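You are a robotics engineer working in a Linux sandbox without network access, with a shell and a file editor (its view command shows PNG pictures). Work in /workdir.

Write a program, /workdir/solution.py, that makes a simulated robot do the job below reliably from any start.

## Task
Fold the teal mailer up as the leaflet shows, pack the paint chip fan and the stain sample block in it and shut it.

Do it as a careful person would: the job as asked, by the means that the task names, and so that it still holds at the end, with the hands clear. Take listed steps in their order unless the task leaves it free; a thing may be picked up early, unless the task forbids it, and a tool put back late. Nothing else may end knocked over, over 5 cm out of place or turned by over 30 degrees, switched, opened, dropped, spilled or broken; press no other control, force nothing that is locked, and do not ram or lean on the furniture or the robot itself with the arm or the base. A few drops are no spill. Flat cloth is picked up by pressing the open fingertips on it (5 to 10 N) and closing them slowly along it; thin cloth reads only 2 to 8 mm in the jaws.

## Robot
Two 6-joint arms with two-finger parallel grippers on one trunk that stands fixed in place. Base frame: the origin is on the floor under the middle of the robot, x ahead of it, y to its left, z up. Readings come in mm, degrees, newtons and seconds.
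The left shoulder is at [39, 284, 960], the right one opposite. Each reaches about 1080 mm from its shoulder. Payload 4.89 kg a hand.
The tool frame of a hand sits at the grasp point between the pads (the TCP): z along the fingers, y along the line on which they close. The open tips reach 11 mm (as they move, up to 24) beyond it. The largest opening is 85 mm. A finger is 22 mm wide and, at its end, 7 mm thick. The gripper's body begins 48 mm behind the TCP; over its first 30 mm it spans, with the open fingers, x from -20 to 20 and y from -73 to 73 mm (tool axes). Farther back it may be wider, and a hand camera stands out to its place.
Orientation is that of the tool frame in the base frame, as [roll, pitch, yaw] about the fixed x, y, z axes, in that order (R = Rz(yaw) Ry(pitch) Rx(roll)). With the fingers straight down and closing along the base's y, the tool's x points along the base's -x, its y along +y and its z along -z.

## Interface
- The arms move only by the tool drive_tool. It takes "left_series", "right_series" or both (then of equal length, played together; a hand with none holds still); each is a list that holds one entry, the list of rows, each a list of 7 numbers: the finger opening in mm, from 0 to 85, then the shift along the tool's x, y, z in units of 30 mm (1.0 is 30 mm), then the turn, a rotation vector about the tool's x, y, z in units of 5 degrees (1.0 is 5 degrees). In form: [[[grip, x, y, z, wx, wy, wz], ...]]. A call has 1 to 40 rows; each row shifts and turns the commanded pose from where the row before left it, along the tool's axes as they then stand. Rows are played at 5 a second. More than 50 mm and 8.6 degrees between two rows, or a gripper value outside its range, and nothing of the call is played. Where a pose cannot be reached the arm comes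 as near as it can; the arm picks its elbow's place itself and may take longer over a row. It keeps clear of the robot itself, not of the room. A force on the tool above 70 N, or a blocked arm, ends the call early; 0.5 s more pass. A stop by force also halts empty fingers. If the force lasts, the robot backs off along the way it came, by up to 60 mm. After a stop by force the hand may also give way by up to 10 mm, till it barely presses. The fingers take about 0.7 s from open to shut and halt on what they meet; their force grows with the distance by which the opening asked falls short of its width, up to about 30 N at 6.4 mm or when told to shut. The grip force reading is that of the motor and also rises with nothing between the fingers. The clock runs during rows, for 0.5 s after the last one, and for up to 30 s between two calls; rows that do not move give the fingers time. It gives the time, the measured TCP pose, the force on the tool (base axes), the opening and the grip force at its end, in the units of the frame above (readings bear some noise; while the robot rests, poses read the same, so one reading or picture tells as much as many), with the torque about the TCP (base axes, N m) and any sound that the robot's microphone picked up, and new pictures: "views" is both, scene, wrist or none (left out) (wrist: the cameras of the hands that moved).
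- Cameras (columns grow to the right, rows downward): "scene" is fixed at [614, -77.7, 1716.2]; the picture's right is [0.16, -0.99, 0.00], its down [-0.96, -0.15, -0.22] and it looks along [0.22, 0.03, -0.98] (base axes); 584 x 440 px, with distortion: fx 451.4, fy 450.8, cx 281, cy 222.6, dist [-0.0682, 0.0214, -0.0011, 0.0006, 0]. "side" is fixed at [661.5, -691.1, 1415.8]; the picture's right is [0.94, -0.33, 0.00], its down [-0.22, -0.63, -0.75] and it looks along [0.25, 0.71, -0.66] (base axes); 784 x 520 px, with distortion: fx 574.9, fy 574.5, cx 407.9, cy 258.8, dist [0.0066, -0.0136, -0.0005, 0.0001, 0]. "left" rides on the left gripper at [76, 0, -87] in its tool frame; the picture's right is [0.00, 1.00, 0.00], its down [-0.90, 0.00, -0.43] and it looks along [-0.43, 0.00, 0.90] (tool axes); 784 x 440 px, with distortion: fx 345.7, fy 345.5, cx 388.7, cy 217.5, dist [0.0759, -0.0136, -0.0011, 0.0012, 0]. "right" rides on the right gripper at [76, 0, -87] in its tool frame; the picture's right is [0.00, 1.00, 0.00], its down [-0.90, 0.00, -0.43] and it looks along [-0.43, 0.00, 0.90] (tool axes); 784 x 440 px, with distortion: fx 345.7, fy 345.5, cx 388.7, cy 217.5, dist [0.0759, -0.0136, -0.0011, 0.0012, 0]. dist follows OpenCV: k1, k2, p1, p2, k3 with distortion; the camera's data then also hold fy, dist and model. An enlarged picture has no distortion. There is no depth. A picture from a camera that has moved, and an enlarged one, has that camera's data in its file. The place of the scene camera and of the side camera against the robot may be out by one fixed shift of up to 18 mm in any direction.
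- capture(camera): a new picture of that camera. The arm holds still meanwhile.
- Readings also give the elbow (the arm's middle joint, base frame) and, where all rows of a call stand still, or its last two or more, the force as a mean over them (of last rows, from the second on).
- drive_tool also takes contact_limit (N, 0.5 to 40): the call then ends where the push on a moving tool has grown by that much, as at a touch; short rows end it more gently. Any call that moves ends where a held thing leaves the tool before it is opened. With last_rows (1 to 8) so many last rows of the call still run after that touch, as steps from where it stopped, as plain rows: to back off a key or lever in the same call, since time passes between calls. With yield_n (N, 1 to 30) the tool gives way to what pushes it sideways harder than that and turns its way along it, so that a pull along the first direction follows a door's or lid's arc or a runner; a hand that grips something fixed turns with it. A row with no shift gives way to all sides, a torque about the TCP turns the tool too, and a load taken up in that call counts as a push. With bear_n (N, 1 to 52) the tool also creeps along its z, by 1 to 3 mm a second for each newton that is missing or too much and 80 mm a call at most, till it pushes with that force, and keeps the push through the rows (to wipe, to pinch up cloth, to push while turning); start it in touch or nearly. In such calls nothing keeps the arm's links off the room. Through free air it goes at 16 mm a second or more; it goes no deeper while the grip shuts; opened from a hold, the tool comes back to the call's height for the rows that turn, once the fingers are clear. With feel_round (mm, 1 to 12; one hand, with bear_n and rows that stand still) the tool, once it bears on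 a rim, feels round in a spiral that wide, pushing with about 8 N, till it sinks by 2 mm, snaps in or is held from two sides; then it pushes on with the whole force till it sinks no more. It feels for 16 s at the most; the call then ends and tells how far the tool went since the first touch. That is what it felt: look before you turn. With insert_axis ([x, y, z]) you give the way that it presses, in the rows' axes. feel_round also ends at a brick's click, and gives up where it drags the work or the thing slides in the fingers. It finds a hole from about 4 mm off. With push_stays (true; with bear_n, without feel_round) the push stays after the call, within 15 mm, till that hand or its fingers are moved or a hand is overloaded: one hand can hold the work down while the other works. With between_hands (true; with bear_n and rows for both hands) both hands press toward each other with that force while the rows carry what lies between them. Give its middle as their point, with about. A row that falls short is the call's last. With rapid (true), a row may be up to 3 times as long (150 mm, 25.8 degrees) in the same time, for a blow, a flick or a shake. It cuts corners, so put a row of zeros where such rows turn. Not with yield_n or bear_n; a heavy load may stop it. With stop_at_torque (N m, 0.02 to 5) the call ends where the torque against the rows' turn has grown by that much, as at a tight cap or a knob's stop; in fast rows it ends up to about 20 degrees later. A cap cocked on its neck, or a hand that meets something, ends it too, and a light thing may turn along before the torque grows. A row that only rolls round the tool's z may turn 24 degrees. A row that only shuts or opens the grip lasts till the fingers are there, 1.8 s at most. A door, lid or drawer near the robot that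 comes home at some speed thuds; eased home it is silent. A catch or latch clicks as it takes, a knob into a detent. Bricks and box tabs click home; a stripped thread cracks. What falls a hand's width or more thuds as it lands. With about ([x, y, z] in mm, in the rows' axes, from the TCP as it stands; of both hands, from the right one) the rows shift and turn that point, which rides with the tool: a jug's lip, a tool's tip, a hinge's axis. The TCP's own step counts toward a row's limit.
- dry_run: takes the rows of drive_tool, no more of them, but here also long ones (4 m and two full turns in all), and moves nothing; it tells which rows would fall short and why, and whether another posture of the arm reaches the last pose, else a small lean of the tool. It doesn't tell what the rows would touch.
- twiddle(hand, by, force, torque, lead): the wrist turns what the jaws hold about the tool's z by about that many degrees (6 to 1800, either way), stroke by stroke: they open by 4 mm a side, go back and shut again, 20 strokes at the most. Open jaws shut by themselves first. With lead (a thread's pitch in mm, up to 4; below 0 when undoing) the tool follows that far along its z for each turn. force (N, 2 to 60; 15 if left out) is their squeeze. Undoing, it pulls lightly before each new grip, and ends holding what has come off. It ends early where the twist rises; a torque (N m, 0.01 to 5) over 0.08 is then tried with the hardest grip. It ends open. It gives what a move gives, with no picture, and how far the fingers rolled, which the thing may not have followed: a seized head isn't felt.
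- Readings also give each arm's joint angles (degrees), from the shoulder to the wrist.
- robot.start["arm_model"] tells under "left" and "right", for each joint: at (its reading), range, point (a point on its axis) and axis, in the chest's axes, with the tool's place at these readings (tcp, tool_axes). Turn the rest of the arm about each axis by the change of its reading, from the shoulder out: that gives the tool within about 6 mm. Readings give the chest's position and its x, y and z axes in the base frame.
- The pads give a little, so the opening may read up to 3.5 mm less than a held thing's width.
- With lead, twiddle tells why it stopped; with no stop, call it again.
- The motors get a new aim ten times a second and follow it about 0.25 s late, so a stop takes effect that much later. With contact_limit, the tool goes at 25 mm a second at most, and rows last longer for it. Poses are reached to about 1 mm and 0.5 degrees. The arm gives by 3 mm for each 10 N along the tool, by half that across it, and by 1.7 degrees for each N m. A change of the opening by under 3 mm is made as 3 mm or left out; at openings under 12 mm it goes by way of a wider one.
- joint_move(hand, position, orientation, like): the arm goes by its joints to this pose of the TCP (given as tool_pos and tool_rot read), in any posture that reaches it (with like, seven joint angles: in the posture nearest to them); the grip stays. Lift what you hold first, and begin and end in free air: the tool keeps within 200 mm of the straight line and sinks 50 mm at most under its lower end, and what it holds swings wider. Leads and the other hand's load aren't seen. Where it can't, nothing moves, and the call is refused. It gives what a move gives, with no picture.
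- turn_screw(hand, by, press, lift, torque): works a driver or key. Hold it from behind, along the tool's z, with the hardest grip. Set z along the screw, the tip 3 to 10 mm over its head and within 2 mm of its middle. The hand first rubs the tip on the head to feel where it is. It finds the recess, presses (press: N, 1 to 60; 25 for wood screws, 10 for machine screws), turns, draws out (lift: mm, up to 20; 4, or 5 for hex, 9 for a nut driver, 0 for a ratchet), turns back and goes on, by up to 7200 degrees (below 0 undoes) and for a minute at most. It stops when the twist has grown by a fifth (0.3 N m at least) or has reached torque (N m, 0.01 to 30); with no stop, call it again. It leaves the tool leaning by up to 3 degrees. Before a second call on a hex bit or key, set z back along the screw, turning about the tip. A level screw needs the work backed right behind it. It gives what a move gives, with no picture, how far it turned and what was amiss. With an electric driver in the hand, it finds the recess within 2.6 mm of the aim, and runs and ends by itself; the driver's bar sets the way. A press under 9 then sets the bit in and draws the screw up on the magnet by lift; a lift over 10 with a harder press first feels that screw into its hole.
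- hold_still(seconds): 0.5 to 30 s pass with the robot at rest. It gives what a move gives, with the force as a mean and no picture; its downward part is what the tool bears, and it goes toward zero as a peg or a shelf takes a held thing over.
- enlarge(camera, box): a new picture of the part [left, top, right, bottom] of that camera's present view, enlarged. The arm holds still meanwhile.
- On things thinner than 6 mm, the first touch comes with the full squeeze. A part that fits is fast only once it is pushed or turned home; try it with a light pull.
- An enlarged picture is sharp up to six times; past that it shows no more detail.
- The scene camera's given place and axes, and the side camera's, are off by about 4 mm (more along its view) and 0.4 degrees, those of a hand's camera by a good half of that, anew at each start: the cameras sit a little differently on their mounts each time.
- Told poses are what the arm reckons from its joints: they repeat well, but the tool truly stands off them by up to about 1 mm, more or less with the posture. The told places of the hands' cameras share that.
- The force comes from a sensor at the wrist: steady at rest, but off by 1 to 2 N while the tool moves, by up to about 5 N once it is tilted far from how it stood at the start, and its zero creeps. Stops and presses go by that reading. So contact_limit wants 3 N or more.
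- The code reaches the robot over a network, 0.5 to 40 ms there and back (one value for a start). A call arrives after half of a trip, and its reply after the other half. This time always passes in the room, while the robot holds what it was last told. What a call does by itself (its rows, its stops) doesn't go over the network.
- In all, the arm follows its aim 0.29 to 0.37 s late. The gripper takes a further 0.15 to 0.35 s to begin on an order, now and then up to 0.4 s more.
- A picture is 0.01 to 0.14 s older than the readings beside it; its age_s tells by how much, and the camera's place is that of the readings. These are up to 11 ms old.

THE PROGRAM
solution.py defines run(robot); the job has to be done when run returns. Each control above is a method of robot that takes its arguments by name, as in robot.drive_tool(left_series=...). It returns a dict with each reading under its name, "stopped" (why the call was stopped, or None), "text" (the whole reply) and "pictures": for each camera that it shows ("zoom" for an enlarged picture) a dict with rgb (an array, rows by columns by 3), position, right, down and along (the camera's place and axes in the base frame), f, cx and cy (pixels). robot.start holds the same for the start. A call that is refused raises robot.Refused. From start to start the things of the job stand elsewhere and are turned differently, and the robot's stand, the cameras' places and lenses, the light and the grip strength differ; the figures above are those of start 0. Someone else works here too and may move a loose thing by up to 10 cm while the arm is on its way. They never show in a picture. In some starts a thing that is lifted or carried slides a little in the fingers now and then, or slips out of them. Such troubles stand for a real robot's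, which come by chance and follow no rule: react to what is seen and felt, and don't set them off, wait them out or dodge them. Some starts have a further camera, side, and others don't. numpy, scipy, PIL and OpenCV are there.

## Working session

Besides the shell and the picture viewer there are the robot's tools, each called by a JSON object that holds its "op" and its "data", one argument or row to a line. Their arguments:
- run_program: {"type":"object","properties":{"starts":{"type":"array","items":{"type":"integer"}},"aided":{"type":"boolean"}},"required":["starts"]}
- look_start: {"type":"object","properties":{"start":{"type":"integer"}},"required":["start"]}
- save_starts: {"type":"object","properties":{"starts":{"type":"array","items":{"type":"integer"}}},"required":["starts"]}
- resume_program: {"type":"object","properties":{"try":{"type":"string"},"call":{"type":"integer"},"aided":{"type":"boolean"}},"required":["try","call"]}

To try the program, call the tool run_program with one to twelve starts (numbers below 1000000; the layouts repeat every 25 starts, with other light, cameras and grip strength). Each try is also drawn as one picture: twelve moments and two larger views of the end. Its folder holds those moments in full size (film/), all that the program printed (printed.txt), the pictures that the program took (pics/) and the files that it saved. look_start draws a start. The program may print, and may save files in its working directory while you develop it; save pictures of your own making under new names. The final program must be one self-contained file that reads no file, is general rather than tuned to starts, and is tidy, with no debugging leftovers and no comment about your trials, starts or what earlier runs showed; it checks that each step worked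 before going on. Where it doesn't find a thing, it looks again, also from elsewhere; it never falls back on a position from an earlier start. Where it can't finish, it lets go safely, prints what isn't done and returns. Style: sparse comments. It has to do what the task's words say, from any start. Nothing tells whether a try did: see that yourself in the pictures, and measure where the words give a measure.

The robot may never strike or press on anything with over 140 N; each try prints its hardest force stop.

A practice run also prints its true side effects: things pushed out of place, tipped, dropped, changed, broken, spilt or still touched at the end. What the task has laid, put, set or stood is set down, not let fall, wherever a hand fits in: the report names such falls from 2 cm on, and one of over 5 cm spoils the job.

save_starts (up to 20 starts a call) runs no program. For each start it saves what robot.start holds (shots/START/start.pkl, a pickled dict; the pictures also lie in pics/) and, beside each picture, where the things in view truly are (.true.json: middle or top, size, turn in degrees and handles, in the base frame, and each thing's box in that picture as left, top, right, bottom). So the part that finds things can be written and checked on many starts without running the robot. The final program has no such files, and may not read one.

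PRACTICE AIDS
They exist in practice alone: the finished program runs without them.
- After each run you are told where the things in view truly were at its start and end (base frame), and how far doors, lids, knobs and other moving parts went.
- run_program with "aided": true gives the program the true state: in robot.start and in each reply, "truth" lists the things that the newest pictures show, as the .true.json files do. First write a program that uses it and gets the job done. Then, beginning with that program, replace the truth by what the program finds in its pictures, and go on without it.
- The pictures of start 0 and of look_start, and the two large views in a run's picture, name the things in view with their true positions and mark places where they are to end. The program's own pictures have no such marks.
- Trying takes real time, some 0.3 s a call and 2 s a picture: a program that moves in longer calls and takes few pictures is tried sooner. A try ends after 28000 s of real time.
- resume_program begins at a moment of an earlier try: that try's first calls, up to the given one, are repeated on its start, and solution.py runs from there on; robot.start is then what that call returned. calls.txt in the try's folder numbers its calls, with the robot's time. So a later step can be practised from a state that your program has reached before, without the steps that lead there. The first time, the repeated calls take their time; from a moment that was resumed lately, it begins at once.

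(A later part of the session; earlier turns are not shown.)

```bash
cd /workdir && python3 - <<'E'
from PIL import Image, ImageDraw
import glob
S=[700,726,752,779,805,831,858,887,913,939,965,991]
W,H=420,236
sheet=Image.new('RGB',(W*3,H*4))
for i,s in enumerate(S):
    im=Image.open(f'runs/081_start{s}/film.png').convert('RGB')
    last=sorted(glob.glob(f'runs/081_start{s}/pics/*_right.png'))[-1]
    t=Image.open(last).convert('RGB').resize((W,H))
    ImageDraw.Draw(t).text((4,4),str(s),fill=(255,255,0))
    sheet.paste(t,((i%3)*W,(i//3)*H))
sheet.save('dev/ends_081.png')
for s in (700,726,805,913,887):
    print(s,[p.split('/')[-1][:-4] for p in sorted(glob.glob(f'runs/081_start{s}/pics/*.png'))])
E
for s in 700 726 752 779 805 831 858 887 913 939 965 991; do echo "$s: $(awk '{print substr($4,1,1)}' runs/081_start$s/calls.txt | uniq -c | awk '{printf "%s%s ",$1,$2}')"; done
```

```text
700 ['000_left', '000_right', '000_scene', '000_side', '001_scene', '004_right', '005_left', '008_right', '009_left', '011_right', '012_left', '015_right', '016_left', '019_right', '021_right', '032_right', '033_left', '036_right', '037_left', '039_right', '040_left', '051_right', '052_left', '070_right', '071_left', '084_right', '085_left', '094_right', '095_left', '118_right', '119_left', '150_right', '151_left', '172_right', '173_left', '202_right', '203_left', '217_right', '218_left', '221_left', '223_left', '234_right', '235_left', '237_right', '239_right', '250_right', '251_left', '263_right', '264_left', '276_right', '277_left', '293_right', '294_left', '306_right', '307_left', '320_right', '321_left']
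726 ['000_left', '000_right', '000_scene', '000_side', '001_scene', '004_right', '005_left', '008_right', '009_left', '011_right', '012_left', '015_left', '017_left', '028_right', '029_left', '032_right', '033_left', '035_right', '036_left', '039_right', '041_right', '052_right', '053_left', '056_right', '057_left', '059_right', '060_left', '071_right', '072_left', '090_right', '091_left', '104_right', '105_left', '114_right', '115_left', '137_right', '138_left', '178_right', '179_left', '200_right', '201_left', '237_right', '238_left', '253_right', '254_left', '256_left', '258_left', '269_right', '270_left', '272_right', '274_right', '285_right', '286_left', '298_right', '299_left', '311_right', '312_left', '327_right', '328_left', '340_right', '341_left', '355_right', '356_left']
805 ['000_left', '000_right', '000_scene', '000_side', '001_scene', '004_right', '005_left', '008_right', '009_left', '011_right', '012_left', '015_left', '017_left', '028_right', '029_left', '032_right', '033_left', '035_right', '036_left', '039_right', '041_right', '052_right', '053_left', '056_right', '057_left', '059_right', '060_left', '072_right', '073_left', '091_right', '092_left', '105_right', '106_left', '114_right', '115_left', '137_right', '138_left', '170_right', '171_left', '192_right', '193_left', '223_right', '224_left', '238_right', '239_left', '241_left', '243_left', '254_right', '255_left', '257_right', '259_right', '270_right', '271_left', '283_right', '284_left', '296_right', '297_left', '313_right', '314_left', '326_right', '327_left', '340_right', '341_left']
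913 ['000_left', '000_right', '000_scene', '000_side', '001_scene', '004_right', '005_left', '008_right', '009_left', '011_right', '012_left', '015_right', '016_left', '018_right', '019_left', '030_right', '031_left', '049_right', '050_left', '065_right', '066_left', '075_right', '076_left', '100_right', '101_left', '134_right', '135_left', '156_right', '157_left', '187_right', '188_left', '202_right', '203_left', '205_left', '208_left', '219_right', '220_left', '222_right', '224_right', '235_right', '236_left', '248_right', '249_left', '261_right', '262_left', '278_right', '279_left', '291_right', '292_left', '305_right', '306_left']
887 ['000_left', '000_right', '000_scene', '000_side', '001_scene', '004_right', '005_left', '008_right', '009_left', '011_right', '012_left', '015_right', '016_left', '018_right', '019_left', '022_right', '023_left', '034_right', '035_left', '053_right', '054_left', '069_right', '070_left', '079_right', '080_left', '104_right', '105_left', '146_right', '147_left', '168_right', '169_left', '200_right', '201_left', '216_right', '217_left', '219_left', '221_left', '232_right', '233_left', '236_right', '238_right', '249_right', '250_left', '262_right', '263_left', '275_right', '276_left', '291_right', '292_left', '304_right', '305_left', '319_right', '320_left']
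700: 1c 1d 2c 1d 2c 1d 2c 1d 2c 1d 1c 1d 1c 7d 2c 1d 2c 1d 2c 7d 2c 12d 2c 9d 2c 6d 2c 17d 2c 26d 2c 17d 2c 25d 2c 12d 2c 1d 1c 1d 1c 9d 2c 1d 1c 1d 1c 9d 2c 10d 2c 10d 2c 13d 2c 10d 2c 11d 2c 
726: 1c 1d 2c 1d 2c 1d 2c 1d 1c 1d 1c 7d 2c 1d 2c 1d 2c 1d 1c 1d 1c 7d 2c 1d 2c 1d 2c 7d 2c 12d 2c 9d 2c 6d 2c 17d 2c 35d 2c 17d 2c 32d 2c 12d 2c 1d 1c 1d 1c 9d 2c 1d 1c 1d 1c 9d 2c 10d 2c 10d 2c 13d 2c 10d 2c 11d 2c 
752: 1c 1d 2c 1d 2c 1d 2c 1d 2c 1d 1c 1d 1c 7d 2c 1d 2c 1d 2c 7d 2c 12d 2c 9d 2c 6d 2c 17d 2c 27d 2c 17d 2c 26d 2c 12d 2c 1d 1c 1d 1c 9d 2c 1d 1c 1d 1c 9d 2c 10d 2c 10d 2c 13d 2c 10d 2c 11d 2c 
779: 1c 1d 2c 1d 2c 1d 2c 1d 2c 1d 2c 7d 2c 12d 2c 9d 2c 6d 2c 17d 2c 30d 2c 17d 2c 30d 2c 12d 2c 1d 1c 1d 1c 9d 2c 1d 1c 1d 1c 9d 2c 10d 2c 10d 2c 13d 2c 10d 2c 11d 2c 
805: 1c 1d 2c 1d 2c 1d 2c 1d 1c 1d 1c 7d 2c 1d 2c 1d 2c 1d 1c 1d 1c 7d 2c 1d 2c 1d 2c 7d 2c 12d 2c 9d 2c 6d 2c 17d 2c 27d 2c 17d 2c 26d 2c 12d 2c 1d 1c 1d 1c 9d 2c 1d 1c 1d 1c 9d 2c 10d 2c 10d 2c 13d 2c 10d 2c 11d 2c 
831: 1c 1d 2c 1d 2c 1d 2c 1d 1c 1d 1c 7d 2c 1d 2c 1d 2c 1d 2c 7d 2c 12d 2c 9d 2c 6d 2c 17d 2c 29d 2c 17d 2c 30d 2c 12d 2c 1d 1c 1d 1c 9d 2c 1d 1c 1d 1c 9d 2c 10d 2c 10d 2c 13d 2c 10d 2c 11d 2c 
858: 1c 1d 2c 1d 2c 1d 2c 1d 1c 1d 1c 7d 2c 1d 2c 1d 2c 1d 2c 7d 2c 12d 2c 9d 2c 6d 2c 17d 2c 28d 2c 17d 2c 31d 2c 12d 2c 1d 1c 1d 1c 9d 2c 1d 1c 1d 1c 9d 2c 10d 2c 10d 2c 13d 2c 10d 2c 11d 2c 
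887: 1c 1d 2c 1d 2c 1d 2c 1d 2c 1d 2c 1d 2c 7d 2c 12d 2c 9d 2c 6d 2c 17d 2c 35d 2c 17d 2c 27d 2c 12d 2c 1d 1c 1d 1c 9d 2c 1d 1c 1d 1c 9d 2c 10d 2c 10d 2c 13d 2c 10d 2c 11d 2c 
913: 1c 1d 2c 1d 2c 1d 2c 1d 2c 1d 2c 7d 2c 12d 2c 9d 2c 6d 2c 17d 2c 28d 2c 17d 2c 25d 2c 12d 2c 1d 1c 1d 1c 9d 2c 1d 1c 1d 1c 9d 2c 10d 2c 10d 2c 13d 2c 10d 2c 11d 2c 
939: 1c 1d 2c 1d 2c 1d 2c 1d 1c 1d 1c 7d 2c 1d 2c 1d 2c 1d 2c 7d 2c 12d 2c 9d 2c 6d 2c 17d 2c 30d 2c 17d 2c 28d 2c 12d 2c 1d 1c 1d 1c 9d 2c 1d 1c 1d 1c 9d 2c 10d 2c 10d 2c 13d 2c 10d 2c 11d 2c 
965: 1c 1d 2c 1d 2c 1d 2c 1d 2c 1d 2c 7d 2c 12d 2c 9d 2c 6d 2c 17d 2c 34d 2c 17d 2c 33d 2c 12d 2c 1d 1c 1d 1c 9d 2c 1d 1c 1d 1c 9d 2c 10d 2c 10d 2c 13d 2c 10d 2c 11d 2c 
991: 1c 1d 2c 1d 2c 1d 2c 1d 2c 1d 1c 1d 1c 7d 2c 1d 2c 1d 2c 7d 2c 12d 2c 9d 2c 6d 2c 17d 2c 30d 2c 17d 2c 28d 2c 12d 2c 1d 1c 1d 1c 9d 2c 1d 1c 1d 1c 9d 2c 10d 2c 10d 2c 13d 2c 10d 2c 11d 2c 
```

View /workdir/dev/ends_081.png

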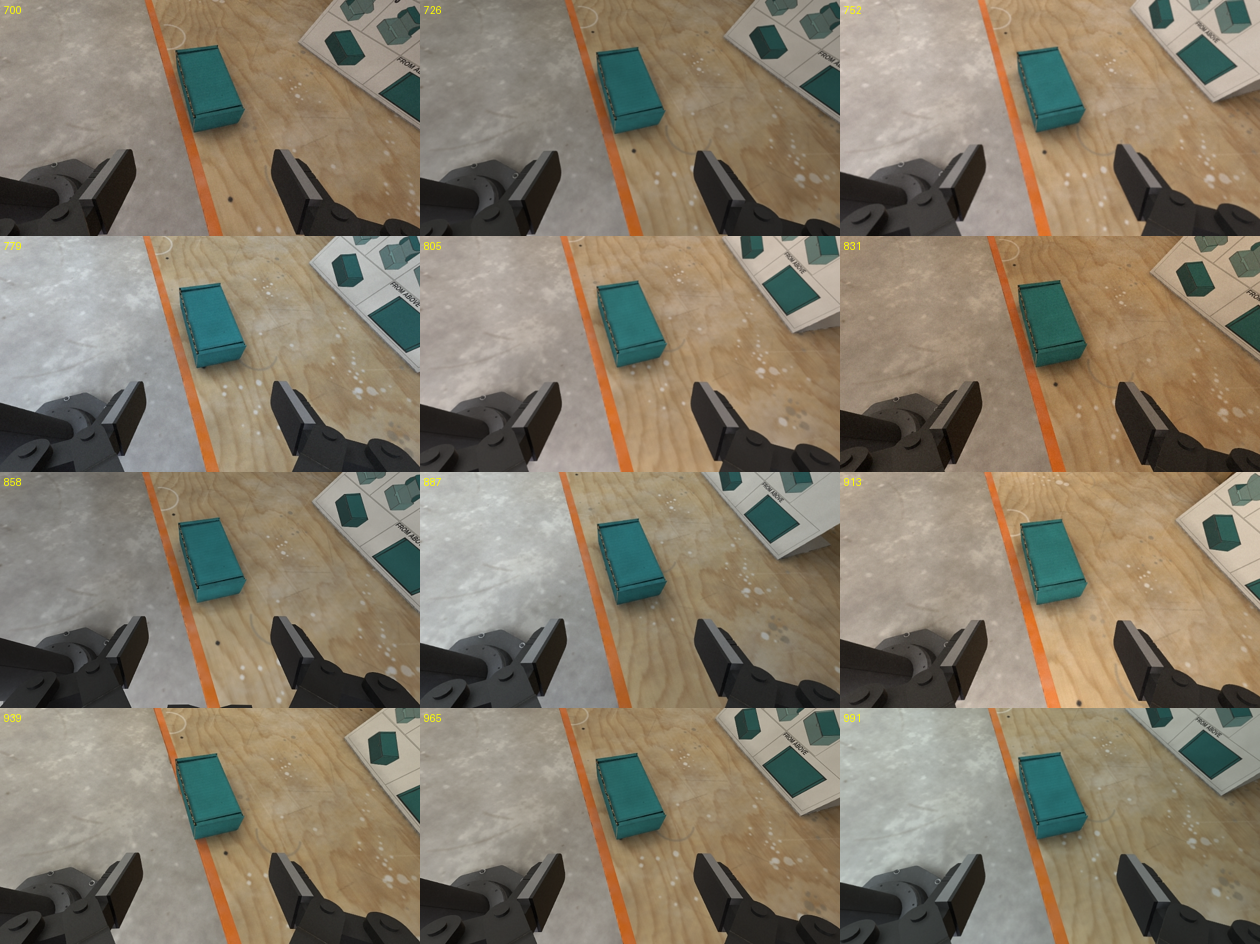

